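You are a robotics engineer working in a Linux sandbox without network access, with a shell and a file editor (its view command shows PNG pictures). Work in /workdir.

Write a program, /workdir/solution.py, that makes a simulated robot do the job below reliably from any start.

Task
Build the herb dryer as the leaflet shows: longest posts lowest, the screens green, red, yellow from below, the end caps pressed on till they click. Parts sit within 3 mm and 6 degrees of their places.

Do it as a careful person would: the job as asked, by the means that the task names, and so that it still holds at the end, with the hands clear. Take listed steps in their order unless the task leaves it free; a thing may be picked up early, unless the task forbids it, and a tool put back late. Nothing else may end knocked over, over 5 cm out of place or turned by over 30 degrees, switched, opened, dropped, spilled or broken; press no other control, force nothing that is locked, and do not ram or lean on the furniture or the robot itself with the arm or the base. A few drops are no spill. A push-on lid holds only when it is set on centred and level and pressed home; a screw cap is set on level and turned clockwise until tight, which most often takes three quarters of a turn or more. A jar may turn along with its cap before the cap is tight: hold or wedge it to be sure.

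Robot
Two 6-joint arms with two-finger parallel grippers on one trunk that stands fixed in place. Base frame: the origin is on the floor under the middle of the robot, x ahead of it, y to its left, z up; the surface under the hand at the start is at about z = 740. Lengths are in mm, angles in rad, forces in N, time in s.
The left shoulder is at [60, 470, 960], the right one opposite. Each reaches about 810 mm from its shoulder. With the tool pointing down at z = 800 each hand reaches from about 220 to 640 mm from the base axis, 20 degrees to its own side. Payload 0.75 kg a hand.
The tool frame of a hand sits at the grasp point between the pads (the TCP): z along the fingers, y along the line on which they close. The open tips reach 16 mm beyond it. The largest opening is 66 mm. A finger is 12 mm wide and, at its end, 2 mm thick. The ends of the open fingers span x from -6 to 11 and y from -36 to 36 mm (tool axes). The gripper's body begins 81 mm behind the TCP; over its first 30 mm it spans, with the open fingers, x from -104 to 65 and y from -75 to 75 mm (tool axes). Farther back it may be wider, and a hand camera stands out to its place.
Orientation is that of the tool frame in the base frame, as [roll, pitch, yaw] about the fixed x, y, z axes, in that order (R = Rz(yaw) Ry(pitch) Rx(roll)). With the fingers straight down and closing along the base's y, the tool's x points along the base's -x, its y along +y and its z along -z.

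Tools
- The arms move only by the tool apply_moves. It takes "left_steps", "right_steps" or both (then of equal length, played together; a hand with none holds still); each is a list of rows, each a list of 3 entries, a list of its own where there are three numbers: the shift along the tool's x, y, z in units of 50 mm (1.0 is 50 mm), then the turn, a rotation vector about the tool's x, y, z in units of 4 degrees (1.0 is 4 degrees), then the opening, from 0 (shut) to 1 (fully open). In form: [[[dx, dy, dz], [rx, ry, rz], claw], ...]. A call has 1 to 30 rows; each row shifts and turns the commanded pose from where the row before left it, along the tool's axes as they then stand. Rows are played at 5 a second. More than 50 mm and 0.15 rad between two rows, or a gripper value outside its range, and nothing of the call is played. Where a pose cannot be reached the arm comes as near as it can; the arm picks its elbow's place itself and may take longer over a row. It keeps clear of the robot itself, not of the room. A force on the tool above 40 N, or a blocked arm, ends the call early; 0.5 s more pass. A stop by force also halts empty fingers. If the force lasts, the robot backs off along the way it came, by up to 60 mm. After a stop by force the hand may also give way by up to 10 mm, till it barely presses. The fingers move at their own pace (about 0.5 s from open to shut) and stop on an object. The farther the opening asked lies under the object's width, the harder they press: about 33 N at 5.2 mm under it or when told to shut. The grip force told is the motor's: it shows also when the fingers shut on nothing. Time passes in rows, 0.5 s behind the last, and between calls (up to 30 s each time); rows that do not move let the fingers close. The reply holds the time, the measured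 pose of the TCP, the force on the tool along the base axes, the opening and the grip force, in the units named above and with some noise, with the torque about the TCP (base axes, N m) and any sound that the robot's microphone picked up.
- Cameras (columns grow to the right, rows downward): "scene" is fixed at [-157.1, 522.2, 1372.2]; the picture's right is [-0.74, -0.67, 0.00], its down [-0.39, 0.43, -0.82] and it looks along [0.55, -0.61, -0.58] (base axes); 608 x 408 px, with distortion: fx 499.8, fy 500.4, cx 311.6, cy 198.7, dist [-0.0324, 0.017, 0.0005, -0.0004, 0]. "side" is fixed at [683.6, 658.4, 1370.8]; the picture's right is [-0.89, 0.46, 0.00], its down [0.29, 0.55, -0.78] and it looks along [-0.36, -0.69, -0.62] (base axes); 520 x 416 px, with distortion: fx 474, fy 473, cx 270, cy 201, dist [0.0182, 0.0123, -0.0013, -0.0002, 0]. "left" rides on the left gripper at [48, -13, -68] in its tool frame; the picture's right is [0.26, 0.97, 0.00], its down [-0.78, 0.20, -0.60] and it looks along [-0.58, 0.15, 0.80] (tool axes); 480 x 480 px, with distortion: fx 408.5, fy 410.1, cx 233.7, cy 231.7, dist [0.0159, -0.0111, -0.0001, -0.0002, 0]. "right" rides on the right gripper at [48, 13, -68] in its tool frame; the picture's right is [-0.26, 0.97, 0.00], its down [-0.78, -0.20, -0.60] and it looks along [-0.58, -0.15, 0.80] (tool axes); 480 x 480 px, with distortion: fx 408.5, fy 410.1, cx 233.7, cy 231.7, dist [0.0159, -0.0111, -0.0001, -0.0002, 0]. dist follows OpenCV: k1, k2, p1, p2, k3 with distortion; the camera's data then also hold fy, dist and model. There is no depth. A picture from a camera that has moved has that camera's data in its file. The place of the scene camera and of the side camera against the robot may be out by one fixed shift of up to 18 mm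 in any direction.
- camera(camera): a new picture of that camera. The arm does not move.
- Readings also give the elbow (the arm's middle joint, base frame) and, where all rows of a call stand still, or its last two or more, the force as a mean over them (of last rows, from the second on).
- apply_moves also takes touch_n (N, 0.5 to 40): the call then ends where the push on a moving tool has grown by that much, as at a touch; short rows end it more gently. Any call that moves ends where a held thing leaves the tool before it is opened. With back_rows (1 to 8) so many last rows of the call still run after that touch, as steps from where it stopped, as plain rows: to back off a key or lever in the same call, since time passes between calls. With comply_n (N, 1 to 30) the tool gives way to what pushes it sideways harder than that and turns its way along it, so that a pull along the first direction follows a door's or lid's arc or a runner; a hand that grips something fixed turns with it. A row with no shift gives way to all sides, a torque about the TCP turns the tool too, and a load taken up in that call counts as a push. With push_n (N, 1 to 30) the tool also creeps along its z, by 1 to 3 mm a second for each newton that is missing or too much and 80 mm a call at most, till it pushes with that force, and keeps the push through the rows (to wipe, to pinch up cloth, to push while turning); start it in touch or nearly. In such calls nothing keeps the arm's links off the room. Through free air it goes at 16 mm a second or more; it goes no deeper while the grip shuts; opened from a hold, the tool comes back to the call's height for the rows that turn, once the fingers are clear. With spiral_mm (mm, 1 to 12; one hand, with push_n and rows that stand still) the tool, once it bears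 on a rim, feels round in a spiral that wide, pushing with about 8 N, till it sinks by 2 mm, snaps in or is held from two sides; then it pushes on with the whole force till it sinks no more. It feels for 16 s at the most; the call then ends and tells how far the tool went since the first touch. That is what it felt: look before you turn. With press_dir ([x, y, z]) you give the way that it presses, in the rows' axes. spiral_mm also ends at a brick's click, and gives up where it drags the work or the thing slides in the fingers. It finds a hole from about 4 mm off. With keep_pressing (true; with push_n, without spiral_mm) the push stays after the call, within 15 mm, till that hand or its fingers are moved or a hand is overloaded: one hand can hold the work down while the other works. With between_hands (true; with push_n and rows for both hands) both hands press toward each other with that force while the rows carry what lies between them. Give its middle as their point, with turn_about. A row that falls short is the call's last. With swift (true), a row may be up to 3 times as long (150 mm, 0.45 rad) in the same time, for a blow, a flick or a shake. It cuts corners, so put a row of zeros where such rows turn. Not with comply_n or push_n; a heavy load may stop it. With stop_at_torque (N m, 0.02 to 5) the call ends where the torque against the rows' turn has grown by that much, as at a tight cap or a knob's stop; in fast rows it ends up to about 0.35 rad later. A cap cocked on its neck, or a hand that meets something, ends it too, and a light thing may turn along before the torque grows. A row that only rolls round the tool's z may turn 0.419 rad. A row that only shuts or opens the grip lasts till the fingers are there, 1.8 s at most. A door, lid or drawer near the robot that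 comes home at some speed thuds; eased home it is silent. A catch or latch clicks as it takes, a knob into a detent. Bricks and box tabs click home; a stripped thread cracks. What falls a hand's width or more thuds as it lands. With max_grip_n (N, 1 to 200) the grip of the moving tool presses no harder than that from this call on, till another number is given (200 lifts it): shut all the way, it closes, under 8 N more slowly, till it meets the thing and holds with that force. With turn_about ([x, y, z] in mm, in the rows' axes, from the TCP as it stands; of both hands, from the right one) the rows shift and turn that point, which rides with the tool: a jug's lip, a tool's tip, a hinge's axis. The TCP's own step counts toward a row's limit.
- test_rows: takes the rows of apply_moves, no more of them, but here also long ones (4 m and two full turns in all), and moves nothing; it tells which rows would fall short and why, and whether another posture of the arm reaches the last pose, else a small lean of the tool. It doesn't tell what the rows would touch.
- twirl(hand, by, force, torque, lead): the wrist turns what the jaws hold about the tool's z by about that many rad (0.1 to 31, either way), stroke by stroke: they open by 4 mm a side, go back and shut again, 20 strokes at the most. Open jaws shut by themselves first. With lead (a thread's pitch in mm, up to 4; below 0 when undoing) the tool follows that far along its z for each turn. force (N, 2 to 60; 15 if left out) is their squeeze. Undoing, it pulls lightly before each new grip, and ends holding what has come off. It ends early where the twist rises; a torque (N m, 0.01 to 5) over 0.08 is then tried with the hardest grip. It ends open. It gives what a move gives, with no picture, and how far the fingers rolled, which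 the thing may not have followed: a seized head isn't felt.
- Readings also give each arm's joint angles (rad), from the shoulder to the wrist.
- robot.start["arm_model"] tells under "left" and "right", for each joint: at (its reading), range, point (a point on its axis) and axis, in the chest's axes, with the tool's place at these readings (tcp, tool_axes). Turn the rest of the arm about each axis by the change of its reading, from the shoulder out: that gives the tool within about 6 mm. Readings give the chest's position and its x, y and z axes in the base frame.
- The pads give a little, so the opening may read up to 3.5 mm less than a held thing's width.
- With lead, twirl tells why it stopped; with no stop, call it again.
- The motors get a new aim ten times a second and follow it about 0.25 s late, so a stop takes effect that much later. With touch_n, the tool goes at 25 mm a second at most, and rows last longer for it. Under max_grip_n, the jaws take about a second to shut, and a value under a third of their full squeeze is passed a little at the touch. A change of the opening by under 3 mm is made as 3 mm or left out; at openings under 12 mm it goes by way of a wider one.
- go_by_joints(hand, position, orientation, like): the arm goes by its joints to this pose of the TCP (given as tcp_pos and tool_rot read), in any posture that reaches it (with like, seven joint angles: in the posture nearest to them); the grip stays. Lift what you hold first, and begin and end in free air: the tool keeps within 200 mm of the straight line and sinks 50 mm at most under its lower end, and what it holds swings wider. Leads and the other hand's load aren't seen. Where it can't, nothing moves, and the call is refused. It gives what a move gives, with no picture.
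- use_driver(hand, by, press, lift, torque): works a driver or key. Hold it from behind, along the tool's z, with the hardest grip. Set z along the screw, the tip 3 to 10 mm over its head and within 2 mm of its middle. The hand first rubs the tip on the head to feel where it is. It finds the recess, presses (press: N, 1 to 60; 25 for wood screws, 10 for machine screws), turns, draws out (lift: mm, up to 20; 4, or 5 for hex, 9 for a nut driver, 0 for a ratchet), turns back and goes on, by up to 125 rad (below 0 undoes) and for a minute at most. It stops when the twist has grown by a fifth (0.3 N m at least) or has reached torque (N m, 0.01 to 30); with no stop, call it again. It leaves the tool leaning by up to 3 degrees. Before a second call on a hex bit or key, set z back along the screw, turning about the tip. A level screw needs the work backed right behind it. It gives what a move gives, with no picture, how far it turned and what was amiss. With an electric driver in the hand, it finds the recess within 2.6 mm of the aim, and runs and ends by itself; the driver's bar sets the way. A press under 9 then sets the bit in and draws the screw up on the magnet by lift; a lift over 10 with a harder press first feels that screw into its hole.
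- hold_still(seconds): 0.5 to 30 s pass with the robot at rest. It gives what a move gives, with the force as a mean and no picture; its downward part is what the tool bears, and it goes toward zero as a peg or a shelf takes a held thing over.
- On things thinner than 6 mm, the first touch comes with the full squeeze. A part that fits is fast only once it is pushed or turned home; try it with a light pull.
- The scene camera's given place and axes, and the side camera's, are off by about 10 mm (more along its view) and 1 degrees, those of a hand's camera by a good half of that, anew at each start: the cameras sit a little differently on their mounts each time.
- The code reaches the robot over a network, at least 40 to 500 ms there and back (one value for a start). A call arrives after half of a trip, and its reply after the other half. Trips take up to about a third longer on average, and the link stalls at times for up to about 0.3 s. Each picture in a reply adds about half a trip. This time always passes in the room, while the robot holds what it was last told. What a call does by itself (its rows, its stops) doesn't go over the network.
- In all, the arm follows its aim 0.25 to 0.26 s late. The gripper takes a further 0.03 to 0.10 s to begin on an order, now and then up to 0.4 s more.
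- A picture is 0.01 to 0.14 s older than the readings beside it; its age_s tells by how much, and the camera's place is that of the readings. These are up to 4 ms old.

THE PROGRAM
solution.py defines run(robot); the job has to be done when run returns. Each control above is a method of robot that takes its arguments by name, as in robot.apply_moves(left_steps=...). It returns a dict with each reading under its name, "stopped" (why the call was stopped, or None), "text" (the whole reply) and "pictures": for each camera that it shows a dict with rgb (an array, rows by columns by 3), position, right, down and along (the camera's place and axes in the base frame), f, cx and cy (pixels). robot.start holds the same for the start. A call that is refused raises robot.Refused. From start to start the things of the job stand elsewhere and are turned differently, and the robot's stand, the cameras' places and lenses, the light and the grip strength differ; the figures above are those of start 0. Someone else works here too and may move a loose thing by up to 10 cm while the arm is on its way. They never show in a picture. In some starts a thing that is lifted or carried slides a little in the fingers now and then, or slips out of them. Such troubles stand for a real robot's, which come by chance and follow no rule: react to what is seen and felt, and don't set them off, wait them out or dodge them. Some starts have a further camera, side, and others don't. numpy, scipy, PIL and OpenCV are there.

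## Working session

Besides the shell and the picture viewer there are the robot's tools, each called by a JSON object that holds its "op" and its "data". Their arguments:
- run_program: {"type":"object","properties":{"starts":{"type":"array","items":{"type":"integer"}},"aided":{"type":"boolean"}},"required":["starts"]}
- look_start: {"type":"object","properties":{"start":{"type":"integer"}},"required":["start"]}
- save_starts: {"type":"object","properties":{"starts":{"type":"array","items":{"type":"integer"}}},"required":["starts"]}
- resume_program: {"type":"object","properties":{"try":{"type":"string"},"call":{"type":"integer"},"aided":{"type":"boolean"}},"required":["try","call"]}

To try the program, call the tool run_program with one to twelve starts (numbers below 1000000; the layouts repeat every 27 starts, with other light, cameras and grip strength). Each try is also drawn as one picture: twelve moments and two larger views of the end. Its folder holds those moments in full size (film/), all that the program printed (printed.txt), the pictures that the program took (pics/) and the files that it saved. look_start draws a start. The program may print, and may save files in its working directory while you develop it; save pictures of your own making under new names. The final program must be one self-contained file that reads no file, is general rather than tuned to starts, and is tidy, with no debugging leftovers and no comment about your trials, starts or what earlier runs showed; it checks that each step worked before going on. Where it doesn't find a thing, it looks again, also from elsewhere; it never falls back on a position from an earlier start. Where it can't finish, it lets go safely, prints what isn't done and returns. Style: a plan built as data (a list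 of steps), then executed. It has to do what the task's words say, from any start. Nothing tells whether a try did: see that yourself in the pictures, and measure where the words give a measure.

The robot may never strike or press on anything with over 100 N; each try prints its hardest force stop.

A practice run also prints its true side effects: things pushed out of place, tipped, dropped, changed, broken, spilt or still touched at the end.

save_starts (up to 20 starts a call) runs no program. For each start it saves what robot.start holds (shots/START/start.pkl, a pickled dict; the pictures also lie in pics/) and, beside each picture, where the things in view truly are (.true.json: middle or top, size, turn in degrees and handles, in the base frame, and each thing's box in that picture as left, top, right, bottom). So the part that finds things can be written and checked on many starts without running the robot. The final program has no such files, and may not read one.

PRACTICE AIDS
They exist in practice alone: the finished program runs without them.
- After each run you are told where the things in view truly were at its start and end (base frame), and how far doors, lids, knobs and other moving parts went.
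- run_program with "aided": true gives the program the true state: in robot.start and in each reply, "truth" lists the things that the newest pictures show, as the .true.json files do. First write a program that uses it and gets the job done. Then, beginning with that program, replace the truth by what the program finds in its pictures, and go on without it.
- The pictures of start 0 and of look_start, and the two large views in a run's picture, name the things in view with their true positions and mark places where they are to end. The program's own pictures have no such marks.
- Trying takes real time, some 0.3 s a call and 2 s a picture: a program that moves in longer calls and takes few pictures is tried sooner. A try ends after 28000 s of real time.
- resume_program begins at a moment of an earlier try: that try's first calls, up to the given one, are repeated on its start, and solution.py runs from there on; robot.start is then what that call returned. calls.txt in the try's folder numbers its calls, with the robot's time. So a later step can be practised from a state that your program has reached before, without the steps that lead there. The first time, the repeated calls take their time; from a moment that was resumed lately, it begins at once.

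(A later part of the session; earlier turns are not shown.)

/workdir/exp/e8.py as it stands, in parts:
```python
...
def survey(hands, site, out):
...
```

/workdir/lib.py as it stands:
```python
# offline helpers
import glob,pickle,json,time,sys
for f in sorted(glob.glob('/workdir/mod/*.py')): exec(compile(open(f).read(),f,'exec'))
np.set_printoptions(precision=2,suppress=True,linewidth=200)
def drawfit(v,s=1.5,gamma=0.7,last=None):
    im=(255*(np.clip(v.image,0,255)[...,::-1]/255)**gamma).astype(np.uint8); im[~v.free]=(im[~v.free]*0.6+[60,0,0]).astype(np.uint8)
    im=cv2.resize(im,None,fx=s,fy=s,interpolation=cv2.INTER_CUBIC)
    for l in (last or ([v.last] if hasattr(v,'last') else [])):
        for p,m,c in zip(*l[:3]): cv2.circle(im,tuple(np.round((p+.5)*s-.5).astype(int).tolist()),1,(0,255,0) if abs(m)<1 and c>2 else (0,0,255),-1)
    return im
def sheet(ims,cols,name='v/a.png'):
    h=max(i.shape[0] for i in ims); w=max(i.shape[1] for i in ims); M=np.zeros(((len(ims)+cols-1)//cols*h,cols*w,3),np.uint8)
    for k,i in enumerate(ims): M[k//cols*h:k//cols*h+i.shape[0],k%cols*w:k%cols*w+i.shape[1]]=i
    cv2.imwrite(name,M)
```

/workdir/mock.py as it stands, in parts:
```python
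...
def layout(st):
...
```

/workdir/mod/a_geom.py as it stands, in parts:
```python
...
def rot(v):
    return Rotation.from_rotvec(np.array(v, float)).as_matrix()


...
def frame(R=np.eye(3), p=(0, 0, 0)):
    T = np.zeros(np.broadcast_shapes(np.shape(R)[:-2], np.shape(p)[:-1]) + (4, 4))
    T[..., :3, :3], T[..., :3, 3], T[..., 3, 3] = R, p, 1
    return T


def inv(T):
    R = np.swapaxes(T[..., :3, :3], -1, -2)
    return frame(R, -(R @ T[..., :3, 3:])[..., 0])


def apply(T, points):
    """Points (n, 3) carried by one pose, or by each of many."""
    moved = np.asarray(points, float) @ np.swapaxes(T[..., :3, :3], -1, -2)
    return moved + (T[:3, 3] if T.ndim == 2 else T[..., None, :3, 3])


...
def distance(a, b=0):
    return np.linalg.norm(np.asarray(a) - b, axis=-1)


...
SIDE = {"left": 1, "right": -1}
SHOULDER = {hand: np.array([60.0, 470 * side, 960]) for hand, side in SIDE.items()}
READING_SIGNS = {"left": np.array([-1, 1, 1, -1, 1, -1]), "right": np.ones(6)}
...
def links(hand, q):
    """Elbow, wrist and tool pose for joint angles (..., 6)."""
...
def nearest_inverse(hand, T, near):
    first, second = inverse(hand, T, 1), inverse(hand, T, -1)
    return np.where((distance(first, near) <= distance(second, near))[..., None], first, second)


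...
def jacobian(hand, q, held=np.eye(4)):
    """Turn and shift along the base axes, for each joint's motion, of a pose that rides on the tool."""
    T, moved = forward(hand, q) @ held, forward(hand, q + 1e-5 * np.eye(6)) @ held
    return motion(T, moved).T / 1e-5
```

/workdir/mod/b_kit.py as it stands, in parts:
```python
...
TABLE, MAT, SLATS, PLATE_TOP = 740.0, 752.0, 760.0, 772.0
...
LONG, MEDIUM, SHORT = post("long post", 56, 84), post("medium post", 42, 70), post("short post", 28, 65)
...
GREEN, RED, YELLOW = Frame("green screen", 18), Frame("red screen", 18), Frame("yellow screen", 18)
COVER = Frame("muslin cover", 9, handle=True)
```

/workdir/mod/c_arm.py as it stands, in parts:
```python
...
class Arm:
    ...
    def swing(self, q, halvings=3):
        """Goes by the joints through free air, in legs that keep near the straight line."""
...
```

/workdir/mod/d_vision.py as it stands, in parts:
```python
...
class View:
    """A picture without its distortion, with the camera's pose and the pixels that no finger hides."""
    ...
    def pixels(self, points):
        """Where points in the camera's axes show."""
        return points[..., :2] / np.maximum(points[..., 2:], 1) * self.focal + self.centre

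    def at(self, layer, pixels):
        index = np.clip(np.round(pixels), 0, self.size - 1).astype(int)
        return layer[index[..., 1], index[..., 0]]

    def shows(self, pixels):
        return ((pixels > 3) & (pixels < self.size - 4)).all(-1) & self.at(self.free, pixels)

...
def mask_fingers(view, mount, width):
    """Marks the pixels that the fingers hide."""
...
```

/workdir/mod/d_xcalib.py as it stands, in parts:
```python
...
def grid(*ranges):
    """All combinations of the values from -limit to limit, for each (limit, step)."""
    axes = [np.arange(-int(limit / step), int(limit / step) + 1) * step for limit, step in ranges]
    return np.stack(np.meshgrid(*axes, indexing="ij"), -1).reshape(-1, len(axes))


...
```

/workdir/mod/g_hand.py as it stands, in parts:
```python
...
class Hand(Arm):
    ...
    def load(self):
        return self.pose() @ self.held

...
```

```bash
cd /workdir; grep -nE "==|!!|end " runs/012_start0/log.txt | cut -c1-190 | tail -32; echo; tail -60 runs/012_start0/log.txt | grep -v "^ *File\|~~~\|\^\^" | cut -c1-230 | head -50
```

```text
94: 273    0.0   end 0.97 81.50 [ 0.2  0.2 -0.   0.4  0.1 -0.3] (array([0., 0., 0.]), 0, [846.0, 916.0])
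95: 273    0.0 == 6 medium post right cost 5.57 [ 623. -251.  740.] tilt 20 flip 1.00 [ 1.2  0.  37.8] 38.00 [ 0.4  0.9  1.1 -0.   0.8  0.1] [ 1.   0.8  1.  -0.   1.1  0.1]
109: 306    0.0   end 0.91 111.83 [-0.1  0.5 -0.  -0.7 -0.7  0. ] (array([0., 0., 0.]), 0, [846.0, 916.0])
110: 306    0.0 == 7 medium post right cost 5.62 [ 300. -233.  752.] tilt 10 flip 1.00 [ 2.4  0.  37.5] 38.00 [ 0.8  0.3  2.3 -0.   0.5  0.1] [ 0.7  0.8  1.   0.   1.3 -0. ]
124: 339    0.0   end 0.95 96.91 [ 0.1  0.1 -0.   0.6 -1.3 -0. ] (array([0., 0., 0.]), 0, [846.0, 916.0])
125: 339    0.0 == 8 medium post left cost 7.12 [273. 245. 752.] tilt 40 flip 1.00 [-1.2  0.  37.8] 38.00 [-0.8  0.2  2.7  0.2 -0.6  0. ] [-1.   0.8  1.   0.   0.6  0.1]
139: 369    0.0   end 0.85 79.47 [ 0.6  0.4 -0.  -0.2  0.7 -0.2] (array([0., 0., 0.]), 0, [846.0, 916.0])
140: 369    0.0 == 9 red screen right cost 8.40 [ 510. -345.  760.] tilt 5 flip 0.00 [-51.    2.8  21.2] 30 [ 0.3  0.5  1.8  0.1  0.8 -1.4] [ 0.9  0.8  0.9  0.1  1.4 -0.7]
155: 403    0.0   end 0.95 305.46 [ 0.  -0.1 -0.3  0.3  0.1  0.5] (array([1., 0., 0.]), 0, [888.0, 906.0])
156: 403    0.0 == 10 short post left cost 6.45 [425. 114. 752.] tilt 20 flip 1.00 [ 1.2  0.  28.8] 38.00 [-0.8  0.6  1.7  0.1  0.5 -0.1] [-0.8  0.8  0.8  0.   1.2  0.1]
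170: 434    0.0   end 0.90 106.78 [ 0.3  0.1  0.  -0.5 -0.1 -0.1] (array([ 0. ,  0. , -0.5]), 0, [906.0, 971.0])
171: 434    0.0 == 11 short post left cost 6.00 [276. 169. 752.] tilt 10 flip 1.00 [ 2.4  0.  28.5] 38.00 [-1.   0.4  2.2  0.   0.4  0.2] [-0.9  0.7  1.   0.1  1.3  0. ]
190: 469    0.0   end 0.91 101.23 [ 0.2  0.1  0.  -0.   0.6  0.1] (array([ 0. ,  1. , -0.5]), 0, [906.0, 971.0])
191: 469    0.0 == 12 short post right cost 5.97 [ 408. -191.  752.] tilt 20 flip 1.00 [ 1.2  0.  28.8] 38.00 [ 0.7  0.5  2.  -0.2  0.4  0.3] [ 0.7  0.6  1.2  0.   1.1 -0. ]
205: 503    0.0   end 0.92 109.80 [-0.1  0.3 -0.   0.9 -0.8  0. ] (array([ 1. ,  0. , -0.5]), 0, [906.0, 971.0])
206: 503    0.0 == 13 short post right cost 5.63 [ 292. -116.  752.] tilt 10 flip 1.00 [ 2.4  0.  28.5] 38.00 [ 1.   0.5  1.9 -0.1  0.6  0.4] [ 0.8  0.5  1.4  0.   1.2 -0.1]
220: 531    0.0   end 0.80 100.39 [ 0.   0.2 -0.   0.5 -0.6  0.3] (array([ 1. ,  0. , -0.5]), 0, [906.0, 971.0])
221: 531    0.0 == 14 yellow screen left cost 9.04 [510. 265. 760.] tilt 30 flip -0.00 [-51.    1.   22.9] 30 [-0.3  0.6  1.9 -0.7  0.7  1.9] [-0.9  0.7  0.9 -0.3  1.1  0.8]
236: 566    0.0   end 0.98 271.94 [-0.   0.1  0.2  0.8 -0.9  0.9] (array([1., 0., 0.]), 0, [934.0, 952.0])
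237: 566    0.0 == 15 muslin cover right cost 7.03 [ 360. -345.  760.] tilt 45 flip 1.00 [-3.2  0.  30.2] 30 [ 0.7  0.3  2.6  0.8 -0.6 -0.2] [ 1.   0.6  1.2 -0.8  1.1  1.3]
252: 602    0.0   end 0.88 354.75 [ 0.  -0.  -0.1  0.6  0.6  0.6] (array([ 1. ,  0. , -0.5]), 0, [952.0, 979.0])
253: 602    0.0 == 16 end cap left cost 8.29 [330. -66. 752.] tilt 30 flip 1.00 [-2.   0.  21.9] 38.90 [-1.1  0.8  1.4  0.2  0.4 -0.1] [-0.8  0.6  1.  -0.1  1.   0.4]
266: 629  825.5 !! hold_still None ['heard: snap']
273: 637    0.0   end 0.92 57.87 [ 0.6  0.8  0.   1.1 -1.1  0.1] None
274: 637    0.0 == 17 end cap left cost 7.64 [330. -14. 752.] tilt 20 flip 1.00 [-0.1  0.  22.1] 38.90 [-1.1  0.7  1.5  0.1  0.6 -0. ] [-0.9  0.5  1.1  0.1  1.1 -0. ]
288: 664  873.9 !! apply_moves None ['heard: snap']
294: 671    0.0   end 1.00 61.07 [-0.1 -0.1 -0.   1.9 -1.9 -0.1] None
295: 671    0.0 == 18 end cap right cost 7.82 [ 330. -118.  752.] tilt 20 flip 1.00 [-0.1  0.  22.1] 38.90 [ 0.9  0.5  2.   0.2  0.4 -0.3] [ 0.7  0.6  1.  -0.1  1.3  0.4]
307: 701  922.3 !! apply_moves None ['heard: snap']
315: 710    0.0   end 0.85 77.48 [-1.   1.9  0.   1.9 -0.   0.4] None
316: 710    0.0 == 19 end cap right cost 8.53 [333. 141. 752.] tilt 30 flip 1.00 [-2.   0.  21.9] 38.90 [ 1.1  1.1  0.9  0.1  0.7 -0.1] [ 0.8  0.2  1.6  0.1  0.8 -0.1]
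317: 713  939.9 !! apply_moves stopped in row 7 (right hand): the force on the tool passed its limit at 40 N (the readings are from after the stop); the commanded pose is now the measured on

 648  852.6 width 19.70
 650    0.0 load 1 0.95 39.36 [ 0.1  1.1 -0. ] [-0.9  0.1  0.9]
 656    0.0 load 1 0.96 39.30 [ 0.1  0.7 -0.1] [0.5 0.1 0.7]
 656    0.0 goal 0.82 199.65 [-0.4 -0.3  0.1] [ 0.1 -0.2 -0.1]
 657  863.0 hover 0 [-0.2  0.1  0.1 -0.7 -0.1 14.3]
 658  863.9   down [-0.5 -0.2  0.  -0.3 -0.5  9.9] [ 6.1 -8.6  1.9]
 659  864.9   down [-0.6 -0.4 -0.1  0.1 -0.6  4.9] [ 5.4 -8.   1.2]
 660  867.2   push 8 [ 1.8 -2.3  1.3] [ 4.  -6.2  8.1] ['time: 867.2'] []
 661  868.3   rest [ 1.8 -2.   1.3] [ 4.7 -5.2  8.7]
 662  870.5   push 16 [ 4.4 -4.5  0.4] [ 2.3 -3.6 17.1] ['time: 870.5'] []
 663  871.7   rest [ 4.5 -4.5  0.3] [ 1.  -3.4 17.1]
 664  873.9 !! apply_moves None ['heard: snap']
 664  873.9   push 26 [ 7.1 -7.4 -2.7] [-0.4 -2.7 26. ] ['time: 873.9', 'heard: snap'] []
 665  875.1   rest [ 7.1 -7.2 -3. ] [ 0.2 -0.9 25.1]
 667    0.0 load 1 0.94 37.83 [-0.3  6.7  0.1] [-1.6  0.1 -2.6]
 667    0.0 goal 0.74 140.74 [ 3.1 -3.3  1.3] [ 0.2 -0.1  0.4]
 667    0.0   seen [ 3.1 -2.6 -1.6]
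 671    0.0   end 1.00 61.07 [-0.1 -0.1 -0.   1.9 -1.9 -0.1] None
 671    0.0 == 18 end cap right cost 7.82 [ 330. -118.  752.] tilt 20 flip 1.00 [-0.1  0.  22.1] 38.90 [ 0.9  0.5  2.   0.2  0.4 -0.3] [ 0.7  0.6  1.  -0.1  1.3  0.4]
 678    0.0 pick 1.00 54.72 [ 0.1 -0.9  0.5]
 681  896.1 at [ 0.2 -0.5  0.6]
 684  900.2 width 19.70
 686    0.0 load 1 0.98 44.33 [ 0.4  1.3 -0.1] [-0.9 -0.   0.6]
 692    0.0 load 1 0.92 44.29 [-0.1  0.2  0.1] [ 0.4 -0.   0.7]
 692    0.0 goal 0.78 96.51 [ 1.4 -1.1 -0.9] [-0.2  0.1 -0.5]
 696  915.0 hover 0 [-0.4 -1.9 -7.  -0.3 -0.1 11.8]
 697  915.8   down [-0.4 -1.6 -7.7  0.4  0.1  8.2] [-7.  -8.4 -1.1]
 698  916.7   down [-0.4 -0.3 -6.8  0.5  0.1  2.8] [-7.3 -7.  -1.8]
 699  918.9   push 8 [5.7 0.9 0.6] [ 2.6  2.1 10.5] ['time: 918.9'] []
 700  920.0   rest [5.7 0.8 0.6] [ 1.8  2.  10.4]
 701  922.3 !! apply_moves None ['heard: snap']
 701  922.3   push 16 [7.  0.  0.1] [ 4.8  4.1 17.9] ['time: 922.3', 'heard: snap'] []
 702  923.5   rest [ 7.  -0.1  0.1] [ 4.4  3.6 17.6]
 703  925.7   push 26 [10.7  1.1 -2.1] [ 5.5  3.8 26.8] ['time: 925.7'] []
 704  926.9   rest [10.7  1.1 -2.3] [ 5.8  3.3 27.1]
 706    0.0 load 1 0.94 42.57 [ 0.2  7.6 -0.1] [-1.6  0.  -1.8]
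 706    0.0 goal 0.54 71.32 [-2.3 -0.2 -1.5] [ 0.2  0.1 -0.2]
 706    0.0   seen [11.9  0.9  1.2]
 710    0.0   end 0.85 77.48 [-1.   1.9  0.   1.9 -0.   0.4] None
 710    0.0 == 19 end cap right cost 8.53 [333. 141. 752.] tilt 30 flip 1.00 [-2.   0.  21.9] 38.90 [ 1.1  1.1  0.9  0.1  0.7 -0.1] [ 0.8  0.2  1.6  0.1  0.8 -0.1]
 713  939.9 !! apply_moves stopped in row 7 (right hand): the force on the tool passed its limit at 40 N (the readings are from after the stop); the commanded pose is now the measured one []
 713  939.9 Traceback (most recent call last):
    h.pick(part, some(G, g), q1); h.seat(goal, pin, q2)
    self.travel(self.solve_near(shifted(T, 45 * way_in(T)), q))
    self.follow(down[1:])
    self.play(aims)
    reply = self.order("apply_moves", **{self.hand + "_steps": rows[first:first + 30]}, **options)
    raise Trouble("the %s arm was stopped: %s" % (self.hand, reply["stopped"]))
<run_path>.Trouble: the right arm was stopped: stopped in row 7 (right hand): the force on the tool passed its limit at 40 N (the readings are from after the stop); the commanded pose is now the measured one
```

View /workdir/runs/012_start0/film.png

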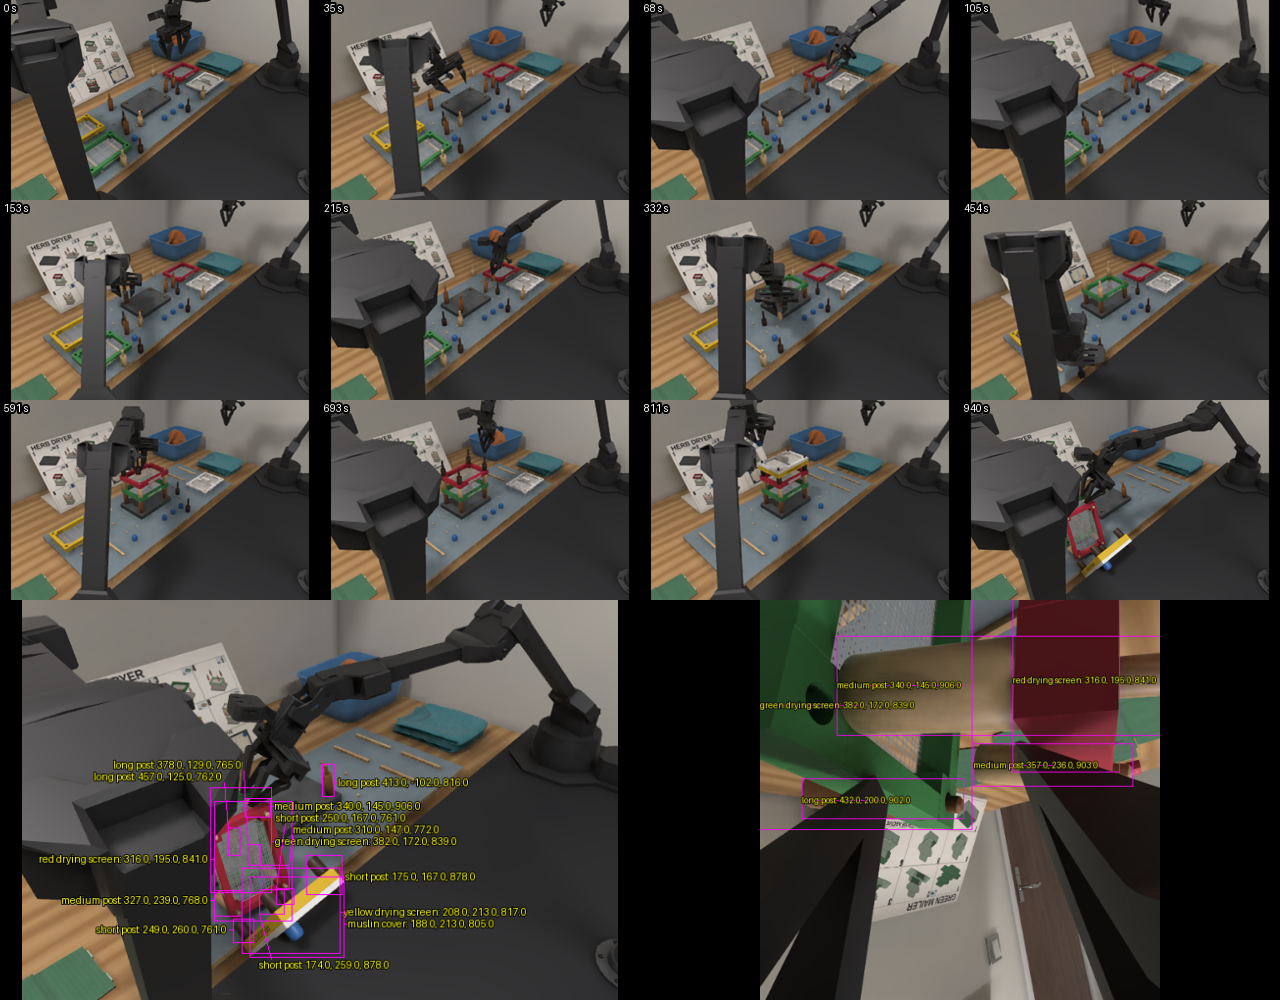

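```bash
cd /workdir; cat > t11.py <<'E'
from lib import *
L=pickle.load(open('runs/012_start0/log.pkl','rb')); h='right'
for i in range(705,len(L)):
    n,k,r=L[i]
    if n=='camera': print(i,n,[(t['name'][:5],t['centre']) for t in r['truth'] if 'cover' in t['name'] or 'cap' in t['name']]); continue
    print(i,n,len(k.get(h+'_steps',[])),r['time'],r[h+'_tcp_pos'],np.delete(r[h+'_joint angles'],2),r[h+'_contact_force'],[l for l in r['text'].split('\n') if 'heard' in l], np.delete(k['like'],2) if 'like' in k else '')
E
python t11.py; tail -8 runs/012_start0/calls.txt | cut -c1-200; sed -n 253,273p runs/012_start0/log.txt | cut -c1-150; echo; tail -32 runs/012_start7/log.txt | grep -v "^ *File\|~~~\|\^\^" | cut -c1-200 | head -22
```

```text
705 camera [('musli', [468.0, -39.0, 967.0])]
706 apply_moves 2 929.8 [516.9, -114.2, 975.6] [ 0.73  0.54  1.14 -0.22  1.09  0.59] [5.0, 4.7, 27.3] [] 
707 apply_moves 6 931.7 [510.9, -116.6, 974.6] [ 0.73  0.57  1.06 -0.19  1.21  0.57] [-7.3, -7.1, 2.7] [] 
708 hold_still 0 933.0 [511.3, -116.5, 974.6] [ 0.73  0.58  1.05 -0.19  1.22  0.56] [-7.6, -7.0, 1.7] [] 
709 camera [('musli', [461.0, -40.0, 965.0])]
710 apply_moves 3 936.2 [504.9, -119.1, 973.0] [ 0.72  0.64  0.93 -0.16  1.38  0.54] [-8.6, -7.2, -3.7] [] 
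711 go_by_joints 0 937.7 [323.2, 103.1, 1033.3] [ 1.13  0.51  1.09  0.06  0.81 -0.1 ] [4.7, 11.4, 1.6] [] [ 1.13  0.46  1.1   0.07  0.8  -0.11]
712 apply_moves 7 939.9 [363.7, 140.3, 930.5] [ 1.1   0.82  0.87  0.07  0.79 -0.09] [4.6, 8.4, 4.9] [] 
706 928.4 s camera
707 929.8 s apply_moves
708 931.7 s apply_moves
709 933.0 s hold_still
710 933.2 s camera
711 936.2 s apply_moves
712 937.7 s go_by_joints
713 939.9 s apply_moves
 602    0.0 == 16 end cap left cost 8.29 [330. -66. 752.] tilt 30 flip 1.00 [-2.   0.  21.9] 38.90 [-1.1  0.8  1.4  0.2  0.4 -0.1] [-0.8  0.6  1.  -0.
 608    0.0 pick 0.87 46.29 [ 0.2 -0.3 -0.3]
 610  800.4 at [-1.   0.4 -1.4]
 613  804.5 width 19.70
 615    0.0 load 1 0.98 39.88 [-0.6  0.5  0.3] [-0.8  0.1  0.5]
 621    0.0 load 1 0.90 40.97 [ 0.1  0.7 -0.2] [1.  0.3 0.6]
 621    0.0 goal 0.69 100.56 [0.9 0.5 0.2] [ 0.3 -0.4 -0.4]
 623  816.7 hover 0 [-0.1 -0.2 -0.3 -0.2 -1.  14.2]
 624  817.6   down [ 0.3 -0.2  0.5  0.3  0.3  7.6] [11.2 -9.8  2.7]
 625  818.6   down [ 0.  -0.3  0.7  0.4 -0.1  7.2] [ 9.3 -9.1  3.3]
 626  820.9   push 8 [ 3.  -1.6  1.3] [ 6.7 -7.   8.3] ['time: 820.9'] []
 627  822.0   rest [ 2.5 -1.4  1.2] [ 6.7 -6.4  8.4]
 628  824.3   push 16 [ 7.1 -2.5  0.2] [ 5.1 -4.4 15.8] ['time: 824.3'] []
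 629  825.5 !! hold_still None ['heard: snap']
 629  825.5   rest [ 6.9 -2.4 -0.3] [ 3.7 -4.  16.2]
 630  827.7   push 26 [13.8 -4.2 -1.2] [ 5.5 -4.9 26.1] ['time: 827.7'] []
 631  828.9   rest [13.9 -4.2 -1.2] [ 5.3 -5.  26.4]
 633    0.0 load 1 0.96 39.22 [ 0.6  7.  -0.4] [-1.   0.1 -0.1]
 633    0.0 goal 0.52 76.88 [ 0.9 -0.3  1.4] [0.2 0.3 1.2]
 633    0.0   seen [12.4 -3.2 -2.3]
 637    0.0   end 0.92 57.87 [ 0.6  0.8  0.   1.1 -1.1  0.1] None

 368    0.0 goal 0.87 98.99 [ 0.7 -0.1  0.6] [-0.3 -0.   0.5]
 372  637.0 hover 1 [-0.   0.4 -0.2  0.   0.2 13.9]
 373  638.3   down [-0.   0.4 -0.2 -0.2  0.6  6.8] [  8.7 -15.   -1.1]
 374  639.5   down [-0.1  0.4 -0.1 -0.3  0.6  3.1] [  9.5 -15.1  -0.8]
 375  641.0   seat [-0.5 -0.1  0.4 -0.7 -1.8  0.2] [ 3.6 -4.1  7.8]
 377    0.0 load 1 0.95 152.96 [-0.2  1.6  0.1] [-0.2 -0.  -0. ]
 377    0.0 goal 0.87 95.30 [ 0.5 -0.9  1. ] [-0.2  0.1  0.7]
 377    0.0   seen [ 0.9  0.5  0.  -0.7 -0.7 -0.1]
 381    0.0   end 0.87 98.87 [ 1.6  1.3 -0.  -0.1 -0.6  0.5] (array([ 0., -1.,  0.]), 0, [846.0, 916.0])
 381    0.0 == 9 red screen right cost 8.13 [ 510. -395.  760.] tilt 0 flip 0.00 [-51.    3.5  20.5] 30 [ 0.2  0.5  1.9 -0.   0.7 -1.3] [ 0.9  0.6  1.2 -0.   1.3 -0.6]
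 388    0.0 pick 0.80 136.37 [ 0.2 -0.8  0.4]
 390  667.4 at [-0.3  1.  -1.3]
 393  673.2 !! apply_moves stopped in row 5 (right hand): the held thing left the tool; the commanded pose is now the measured one []
 393  673.2 Traceback (most recent call last):
    h.pick(part, some(G, g), q1); h.seat(goal, pin, q2)
    self.go(shifted(self.pose(), 35 * UP), 10)
    self.follow(self.line(T, step), free)
    self.play(aims)
    reply = self.order("apply_moves", **{self.hand + "_steps": rows[first:first + 30]}, **options)
    raise Trouble("the %s arm was stopped: %s" % (self.hand, reply["stopped"]))
<run_path>.Trouble: the right arm was stopped: stopped in row 5 (right hand): the held thing left the tool; the commanded pose is now the measured one
```

```bash
cd /workdir
cat > t12.py <<'E'
from lib import *
rd=lambda r,h: frame(Rotation.from_euler('xyz',r[h+'_tool_rot']).as_matrix(),r[h+'_tcp_pos'])
for run in ('012_start0','012_start12','012_start7'):
  L=pickle.load(open(f'runs/{run}/log.pkl','rb'))
  for h in SIDE:
    T=None; X=[];Y=[];Q=[]
    for i,(n,k,r) in enumerate(L):
        if n=='camera': continue
        if n=='go_by_joints' and k['hand']==h: T=frame(Rotation.from_euler('xyz',k['orientation']).as_matrix(),k['position'])
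        if n=='apply_moves' and h+'_steps' in k:
            if 'push_n' in k or r['stopped']: T=None
            if T is not None:
                for d,w,c in k[h+'_steps']: T=T@frame(rot(np.radians(w)*4),np.array(d)*50)
                q=np.delete(r[h+'_joint angles'],2)*READING_SIGNS[h]; a=nearest_inverse(h,T,q); J=jacobian(h,q)
                tau=J[:3].T@np.array(r[h+'_torque'])+J[3:].T@np.array(r[h+'_contact_force'])/1000
                X.append(q-a);Y.append(tau);Q.append(q)
    X,Y,Q=map(np.array,(X,Y,Q)); out=[]
    el,wr,TT=links(h,Q); r1=distance(el[:,:2],SHOULDER[h][:2]); r2=distance(wr[:,:2],SHOULDER[h][:2]); r3=distance(TT[:,:2,3],SHOULDER[h][:2])
    for j in range(6):
        A=np.c_[X[:,j],np.ones(len(X))]; 
        if j in(1,2,4): A=np.c_[A,r1,r2,r3]
        c=np.linalg.lstsq(A,Y[:,j],rcond=None)[0]; out.append('%.1f(%.2f/%.2f)'%(c[0],np.std(A@c-Y[:,j]),np.std(Y[:,j])))
    print(run,h,len(X),*out)
print([k for k in L[0][2]][:3]); L=pickle.load(open(f'runs/012_start0/log.pkl','rb')); print({k:v for k,v in L[663][2].items() if 'hear' in k})
E
python t12.py
```

```text
012_start0 left 167 43.5(0.37/0.39) 20.4(1.40/1.49) 141.2(1.37/2.12) 0.3(0.11/0.11) -82.8(1.31/1.49) 0.9(0.03/0.03)
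012_start0 right 157 63.1(0.42/0.45) 30.0(1.14/1.30) 125.5(1.33/1.77) -2.3(0.12/0.12) -54.8(1.06/1.11) 0.4(0.03/0.03)
012_start12 left 80 71.0(0.40/0.43) 38.6(1.19/1.44) 141.6(1.18/1.64) -4.8(0.14/0.15) -50.7(1.01/1.07) 0.9(0.04/0.04)
012_start12 right 49 13.4(0.34/0.34) 49.4(1.09/1.48) 136.7(1.05/1.51) 0.7(0.09/0.09) 2.4(0.78/0.79) -0.2(0.03/0.03)
012_start7 left 77 30.5(0.39/0.40) 32.2(1.25/1.54) 38.4(1.35/1.51) 1.4(0.10/0.10) -44.3(1.02/1.11) -0.1(0.03/0.03)
012_start7 right 93 35.9(0.35/0.36) 36.7(1.03/1.29) 139.5(1.13/1.63) -4.6(0.10/0.10) -35.7(0.95/0.99) 0.9(0.03/0.03)
['stopped', 'text', 'time']
{'heard': 'snap'}
```

```bash
cd /workdir; ls -l --time-style=full-iso runs/012_start*/log.txt runs/012_start0/solution.py | cut -c30-; grep -hE "cal|cover \[" runs/012_start*/log.txt | cut -c1-200; for s in 0 7 12; do grep -c "hover" runs/012_start$s/log.txt; grep "hover" runs/012_start$s/log.txt | awk '{printf $4" "}'; echo; done; grep -h "==" runs/012_start12/log.txt | cut -c1-120
```

```text
8 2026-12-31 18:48:33.533312289 +0000 runs/012_start0/log.txt
0 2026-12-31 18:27:24.923384814 +0000 runs/012_start0/solution.py
8 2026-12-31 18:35:07.605127625 +0000 runs/012_start12/log.txt
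5 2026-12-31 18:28:20.763015229 +0000 runs/012_start2/log.txt
6 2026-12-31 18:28:44.415491591 +0000 runs/012_start20/log.txt
5 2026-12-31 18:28:19.802481473 +0000 runs/012_start23/log.txt
4 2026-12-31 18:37:56.695285699 +0000 runs/012_start7/log.txt
  26    0.0 cal left 8 3 [ 1.  -0.1 -0.  -3.3  1.5 -2.1] [4.6 3.2 0.3] [ 52.7 -18.2 -74.8] [1.3 1.3 1.4 8.3 2.4 1.7 3.1 2.  3.3 1.8 1.5]
  51    0.0 cal right 8 3 [ 0.   0.3 -0.4 -0.  -1.9 -1.5] [-8.3 -1.2  1. ] [ 51.7  15.1 -61.3] [1.9 1.5 1.8 1.  2.5 6.  2.1 3.2 0.9 6.6 3.3]
  52   79.4 cover [0.  1.  2.  2.8 4.3]
 713  939.9 Traceback (most recent call last):
  26    0.0 cal left 8 3 [ 0.   0.  -0.   0.1 -0.6 -1.7] [-2.5 -0.4  0.3] [ 50.7 -12.7 -64. ] [1.  0.7 0.8 1.2 5.  3.1 2.3 2.4 2.4 2.  4.8]
  51    0.0 cal right 8 3 [-0.9 -0.4  0.6  3.8  1.1 -3.6] [ 8.3 -5.9  1.6] [ 50.8   9.1 -69.9] [1.7 2.  2.1 2.3 2.1 9.3 2.7 6.5 8.2 3.8 1.6]
  52   86.5 cover [0.3 1.  1.9 2.8 5.3]
  26    0.0 cal left 8 3 [-0.2  0.5 -0.9  0.  -1.2  0.3] [-9.1  2.1 -0.3] [ 54.2  -8.2 -66.8] [0.9 1.1 1.  2.8 3.1 2.9 1.6 4.1 2.3 2.2 3.2]
  52    0.0 cal right 8 3 [ 0.4 -0.1 -0.1 -0.5  3.1 -0.6] [10.5 -2.6 -1.1] [ 51.    9.4 -65.7] [1.6 1.9 1.9 3.5 5.  5.7 3.7 8.9 3.1 8.4 4.4]
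  53   76.4 Traceback (most recent call last):
  26    0.0 cal left 8 3 [-1.1  1.2 -1.   4.6  2.3  0.5] [ 2.5 -3.   3.6] [ 50.  -18.9 -66.4] [ 0.7  1.   0.9  4.2  9.1  2.2  5.1  4.9  3.4 18.5  3.1]
  52    0.0 cal right 8 3 [-1.3 -0.3  0.4  4.4 -0.6 -0. ] [ 0.3 -4.3  1.8] [ 50.9   6.8 -68. ] [2.  1.7 1.9 3.3 3.6 6.9 4.8 6.7 3.9 6.5 8.4]
  53  105.4 Traceback (most recent call last):
  26    0.0 cal left 8 3 [-0.1 -0.2  0.3  0.4  0.2  1.2] [ 2.  -0.5  0.4] [ 49.1  -9.6 -69.5] [1.1 1.3 1.1 2.  2.6 2.3 1.2 3.3 1.5 2.1 2.4]
  51    0.0 cal right 8 3 [ 0.4  0.1 -0.3 -0.9 -0.8 -2.4] [-3.  -0.9 -1.1] [ 52.6  14.3 -71.9] [1.8 1.5 1.5 2.8 2.  3.8 2.  7.6 2.9 7.4 3.5]
  52   73.3 Traceback (most recent call last):
  26    0.0 cal left 8 3 [-0.3  0.1  0.4  1.9 -0.8  1.2] [-2.5 -3.   1.6] [ 46.6  -9.8 -59.5] [1.  0.9 0.9 2.6 4.7 8.9 4.2 4.1 4.4 3.9 5.8]
  52    0.0 cal right 8 3 [-0.4 -0.   0.3  1.5  1.6 -4.3] [ 7.7 -2.7  1.1] [ 49.5  12.3 -72.3] [1.6 1.7 1.7 4.  1.4 3.3 2.4 7.6 2.5 3.5 4.4]
  53  106.2 cover [0.6 1.3 2.1 2.8 5.2]
 393  673.2 Traceback (most recent call last):
20
0 0 0 0 0 0 0 0 0 0 0 0 1 0 0 0 0 0 0 0 
10
0 0 0 0 0 0 0 0 0 1 
8
0 0 0 0 0 0 0 0 
  90  137.6 == 0 long post left cost 5.82 [590.  88. 752.] tilt 30 flip 1.00 [ 0.   0.  51.9] 38.00 [-0.6  0.9  1.  -0.1
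 117    0.0 == 1 long post left cost 5.39 [430. 140. 752.] tilt 20 flip 1.00 [ 1.2  0.  51.8] 38.00 [-0.7  0.5  1.8  0. 
 145    0.0 == 2 long post right cost 5.51 [ 510. -220.  752.] tilt 20 flip 1.00 [ 1.2  0.  51.8] 38.00 [ 0.5  0.6  1.7 
 175    0.0 == 3 long post right cost 5.11 [ 510. -168.  752.] tilt 10 flip 1.00 [ 2.4  0.  51.5] 38.00 [ 0.6  0.7  1.3 
 203    0.0 == 4 green screen left cost 9.52 [410. 265. 760.] tilt 40 flip 0.00 [-51.    7.8  17.4] 30 [-0.2  0.5  2.3 -
 237    0.0 == 5 medium post left cost 6.08 [497. 143. 752.] tilt 30 flip 1.00 [ 0.   0.  37.9] 38.00 [-0.6  0.6  1.7 -0
 266    0.0 == 6 medium post left cost 5.84 [322. 197. 752.] tilt 10 flip 1.00 [ 2.4  0.  37.5] 38.00 [-0.8  0.4  2.1 -0
 296    0.0 == 7 medium post right cost 5.68 [ 391. -156.  752.] tilt 20 flip 1.00 [ 1.2  0.  37.8] 38.00 [ 0.8  0.5  1.
```

```bash
cd /workdir; cat > t13.py <<'E'
from lib import *
def load_survey(run):
    L=pickle.load(open(f'runs/{run}/log.pkl','rb')); out,plate,truth,cal=pickle.load(open(f'runs/{run}/survey.pkl','rb')); V=[]
    for i,h,pose,q,mount in out:
        v=View(L[i-1][2]['pictures'][h]); v.pose=pose; v.hand=h; mask_fingers(v,mount,66); V.append(v)
    return V,plate,truth
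if __name__=='__main__':
    V,plate,truth=load_survey(sys.argv[1]); sheet([drawfit(v,0.66,0.8,last=[]) for v in V],4)
E
python t13.py 012_start12
```

```text
(no output)
```

View /workdir/v/a.png

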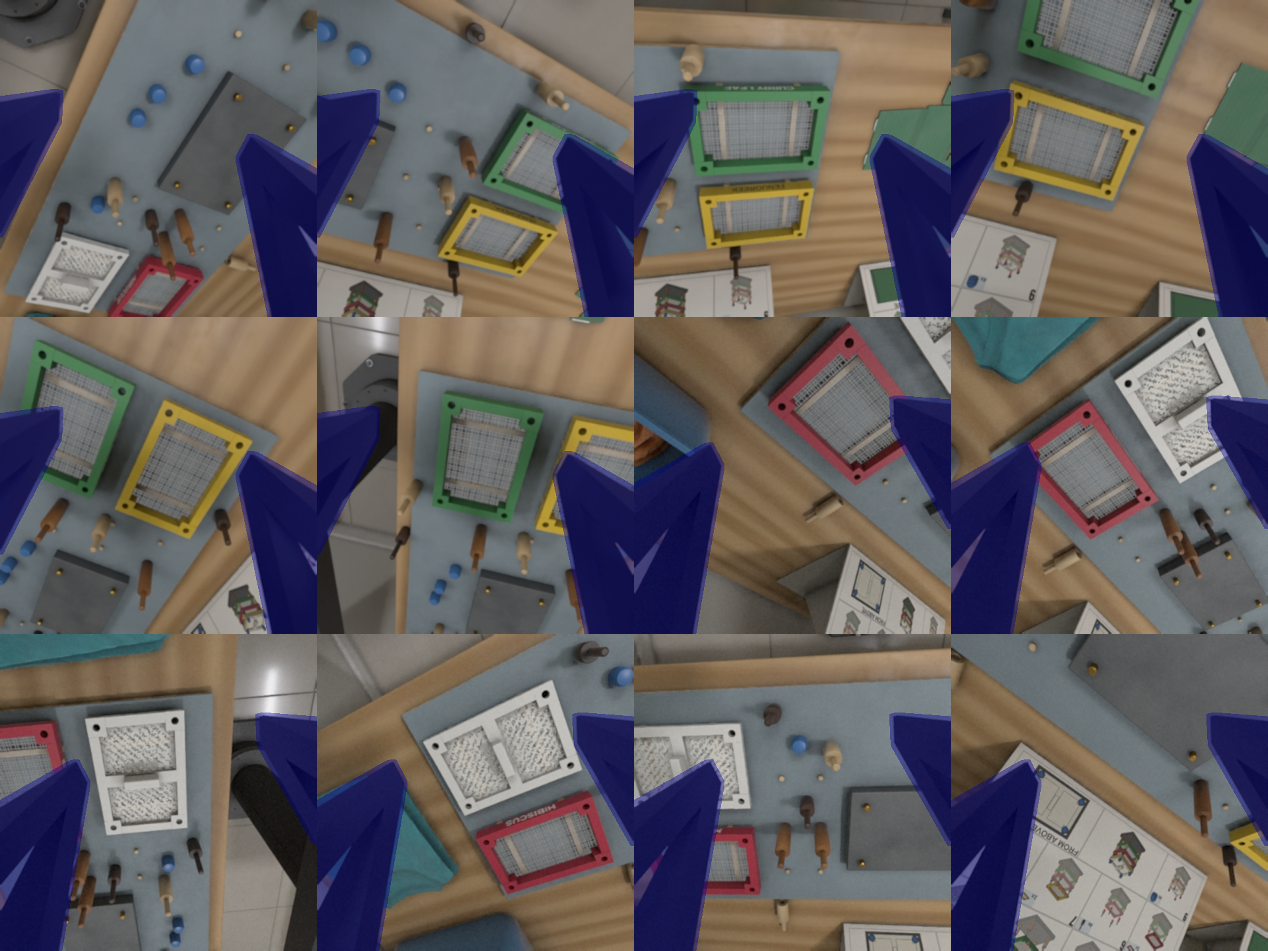

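```bash
cd /workdir
cat > t14.py <<'E'
from t13 import *
NM={'long post':LONG,'medium post':MEDIUM,'short post':SHORT,'green drying screen':GREEN,'red drying screen':RED,'yellow drying screen':YELLOW,'muslin cover':COVER}
def ortho(V,plate,z,s=1.):
    X,Y=np.meshgrid(np.arange(300,-260,-s),np.arange(560,-560,-s),indexing='ij'); P=apply(plate,np.c_[X.ravel(),Y.ravel(),0*X.ravel()+z-PLATE_TOP]); S=[]
    for v in V:
        px=v.pixels(apply(inv(v.pose),P)); c=v.at(v.image,px); c[~v.shows(px)]=np.nan; S.append(c)
    return np.nan_to_num(np.nanmedian(S,0)).reshape(X.shape+(3,))
if __name__=='__main__':
  ims=[]
  for run in sys.argv[1:]:
    V,plate,truth=load_survey(run); ims.append(ortho(V,plate,752,1.25)[...,::-1].astype(np.uint8))
    for h in SIDE:
        W=[v for v in V if v.hand==h]; P=apply(plate,np.c_[grid((140,20),(400,20)),np.full(15*41,-20)])
        ms=[]
        for v in W:
            px=v.pixels(apply(inv(v.pose),P)); ms.append(v.at(v.image,px)[v.shows(px)])
        mat=np.median(np.vstack(ms),0); out={}
        for t in truth:
            if t['name'] not in NM or t['tilt']: continue
            k=NM[t['name']]; p=np.array([*t['centre'][:2],t['foot_top_z'][0]])+([0,0,k.seat/2] if k.round else [51,0,k.seat])
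            for v in W:
                px=v.pixels(apply(inv(v.pose),p[None]))
                if v.shows(px)[0]: out.setdefault(k.name[:3],[]).append(v.at(v.image,px)[0]/mat)
        print(run,h,mat.round(),' '.join(f'{k}{np.median(c,0)}' for k,c in out.items()))
  sheet(ims,1)
E
python t14.py 012_start0 012_start7 012_start12 2>/dev/null
```

```text
012_start0 left [100. 106. 103.] lon[0.83 0.5  0.31] gre[0.63 1.13 0.71] med[1.32 1.05 0.78] red[1.45 0.38 0.53] sho[0.4  0.29 0.27] yel[1.82 1.39 0.4 ]
012_start0 right [95. 98. 98.] lon[0.72 0.46 0.25] med[1.14 0.9  0.63] red[1.45 0.45 0.54] sho[0.36 0.28 0.22] mus[1.94 1.86 1.76]
012_start7 left [ 97. 104.  97.] lon[0.81 0.47 0.28] gre[0.59 1.04 0.65] med[1.17 0.87 0.65] sho[0.48 0.31 0.25] yel[1.85 1.36 0.42]
012_start7 right [ 98.  98. 106.] lon[0.76 0.45 0.28] med[1.02 0.82 0.58] red[1.41 0.4  0.5 ] sho[0.3  0.21 0.19] mus[1.95 1.84 1.72]
012_start12 left [81. 87. 81.] lon[0.81 0.46 0.28] gre[0.71 1.12 0.78] med[1.11 0.84 0.62] red[1.42 0.35 0.5 ] sho[0.4  0.29 0.24] yel[1.95 1.47 0.44] mus[1.99 1.84 1.9 ]
012_start12 right [86. 89. 92.] lon[0.7  0.43 0.26] med[1.28 1.05 0.78] red[1.39 0.42 0.5 ] sho[0.35 0.28 0.23] mus[1.99 1.88 1.78]
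```

View /workdir/v/a.png

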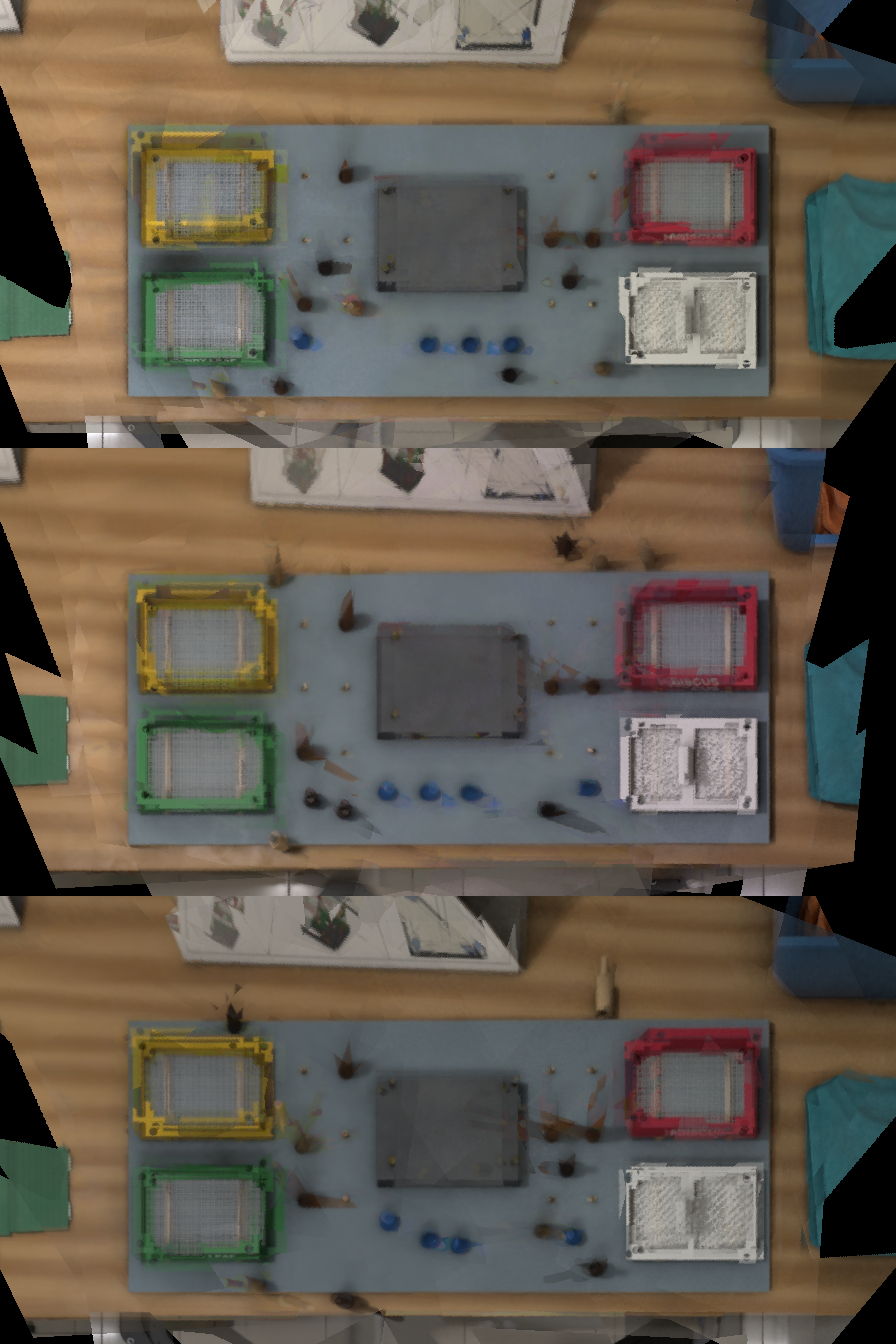

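```bash
cd /workdir
cat > t15.py <<'E'
from t13 import *
for run in sys.argv[1:]:
    V,plate,truth=load_survey(run)
    for h in SIDE:
        o=[];o2=[]
        for v in V:
            if v.hand!=h: continue
            for P,oo in ((np.c_[grid((40,10),(60,10)),np.zeros(9*13)],o),(np.c_[grid((20,10),(380,10))+[-25,0],np.full(5*77,-20)],o2)):
                px=v.pixels(apply(inv(v.pose),apply(plate,P))); c=v.at(v.image,px)[v.shows(px)]
                if oo is o2: c=c[(c[:,2]>1.08*c[:,0])&(c[:,2]<1.5*c[:,0])]
                if len(c)>20: oo.append(np.median(c,0).round().astype(int).tolist())
        print(run,h,'plate',o,'\n      mat',o2)
for s in range(0,40,2):
    st=pickle.load(open(f'shots/{s}/start.pkl','rb')); o=[]
    for h in SIDE:
        c=st['pictures'][h]['rgb'].reshape(-1,3).astype(float); c=c[(c[:,2]>1.05*c[:,0])&(c[:,2]<1.5*c[:,0])&(c[:,1]>60)]; o.append(np.median(c,0).astype(int).tolist() if len(c)>2000 else None)
    print(s,o,end='; ')
E
python t15.py 012_start0 012_start12
```

```text
012_start0 left plate [[76, 76, 78], [78, 79, 81], [71, 72, 74], [81, 81, 83]] 
      mat [[91, 101, 106], [100, 114, 112], [72, 99, 82], [88, 104, 102], [85, 93, 98]]
012_start0 right plate [[81, 82, 79], [82, 82, 80], [83, 84, 81], [84, 85, 82], [76, 77, 75]] 
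      mat [[90, 98, 98], [89, 97, 97], [78, 85, 85], [92, 101, 101], [89, 98, 99]]
012_start12 left plate [[62, 63, 64], [56, 57, 58], [60, 61, 61]] 
      mat [[72, 80, 83], [71, 85, 79], [58, 81, 66], [55, 64, 61], [66, 72, 73], [67, 81, 75]]
012_start12 right plate [[77, 78, 79], [72, 73, 74], [72, 73, 74], [71, 72, 73]] 
      mat [[71, 77, 80], [83, 90, 93], [74, 81, 84], [70, 76, 79], [78, 86, 89]]
0 [[87, 121, 100], [94, 103, 104]]; 2 [[107, 130, 135], [109, 118, 122]]; 4 [[99, 119, 116], [93, 102, 107]]; 6 [[91, 113, 98], [100, 120, 134]]; 8 [[110, 126, 136], [97, 112, 124]]; 10 [[93, 104, 108], [74, 88, 99]]; 12 [[66, 80, 74], [83, 92, 96]]; 14 [[92, 112, 115], [82, 97, 105]]; 16 [[75, 87, 83], [79, 87, 90]]; 18 [[76, 90, 93], [82, 91, 98]]; 20 [[96, 113, 109], [83, 90, 96]]; 22 [[93, 103, 103], [87, 98, 104]]; 24 [[83, 100, 90], [89, 99, 102]]; 26 [[83, 97, 98], [108, 114, 123]]; 28 [[84, 100, 95], [89, 97, 104]]; 30 [[110, 126, 130], [89, 104, 116]]; 32 [[94, 104, 100], [109, 113, 117]]; 34 [[127, 130, 135], [110, 119, 127]]; 36 [[105, 116, 124], [100, 107, 115]]; 38 [[100, 116, 121], [86, 93, 102]]; 
```

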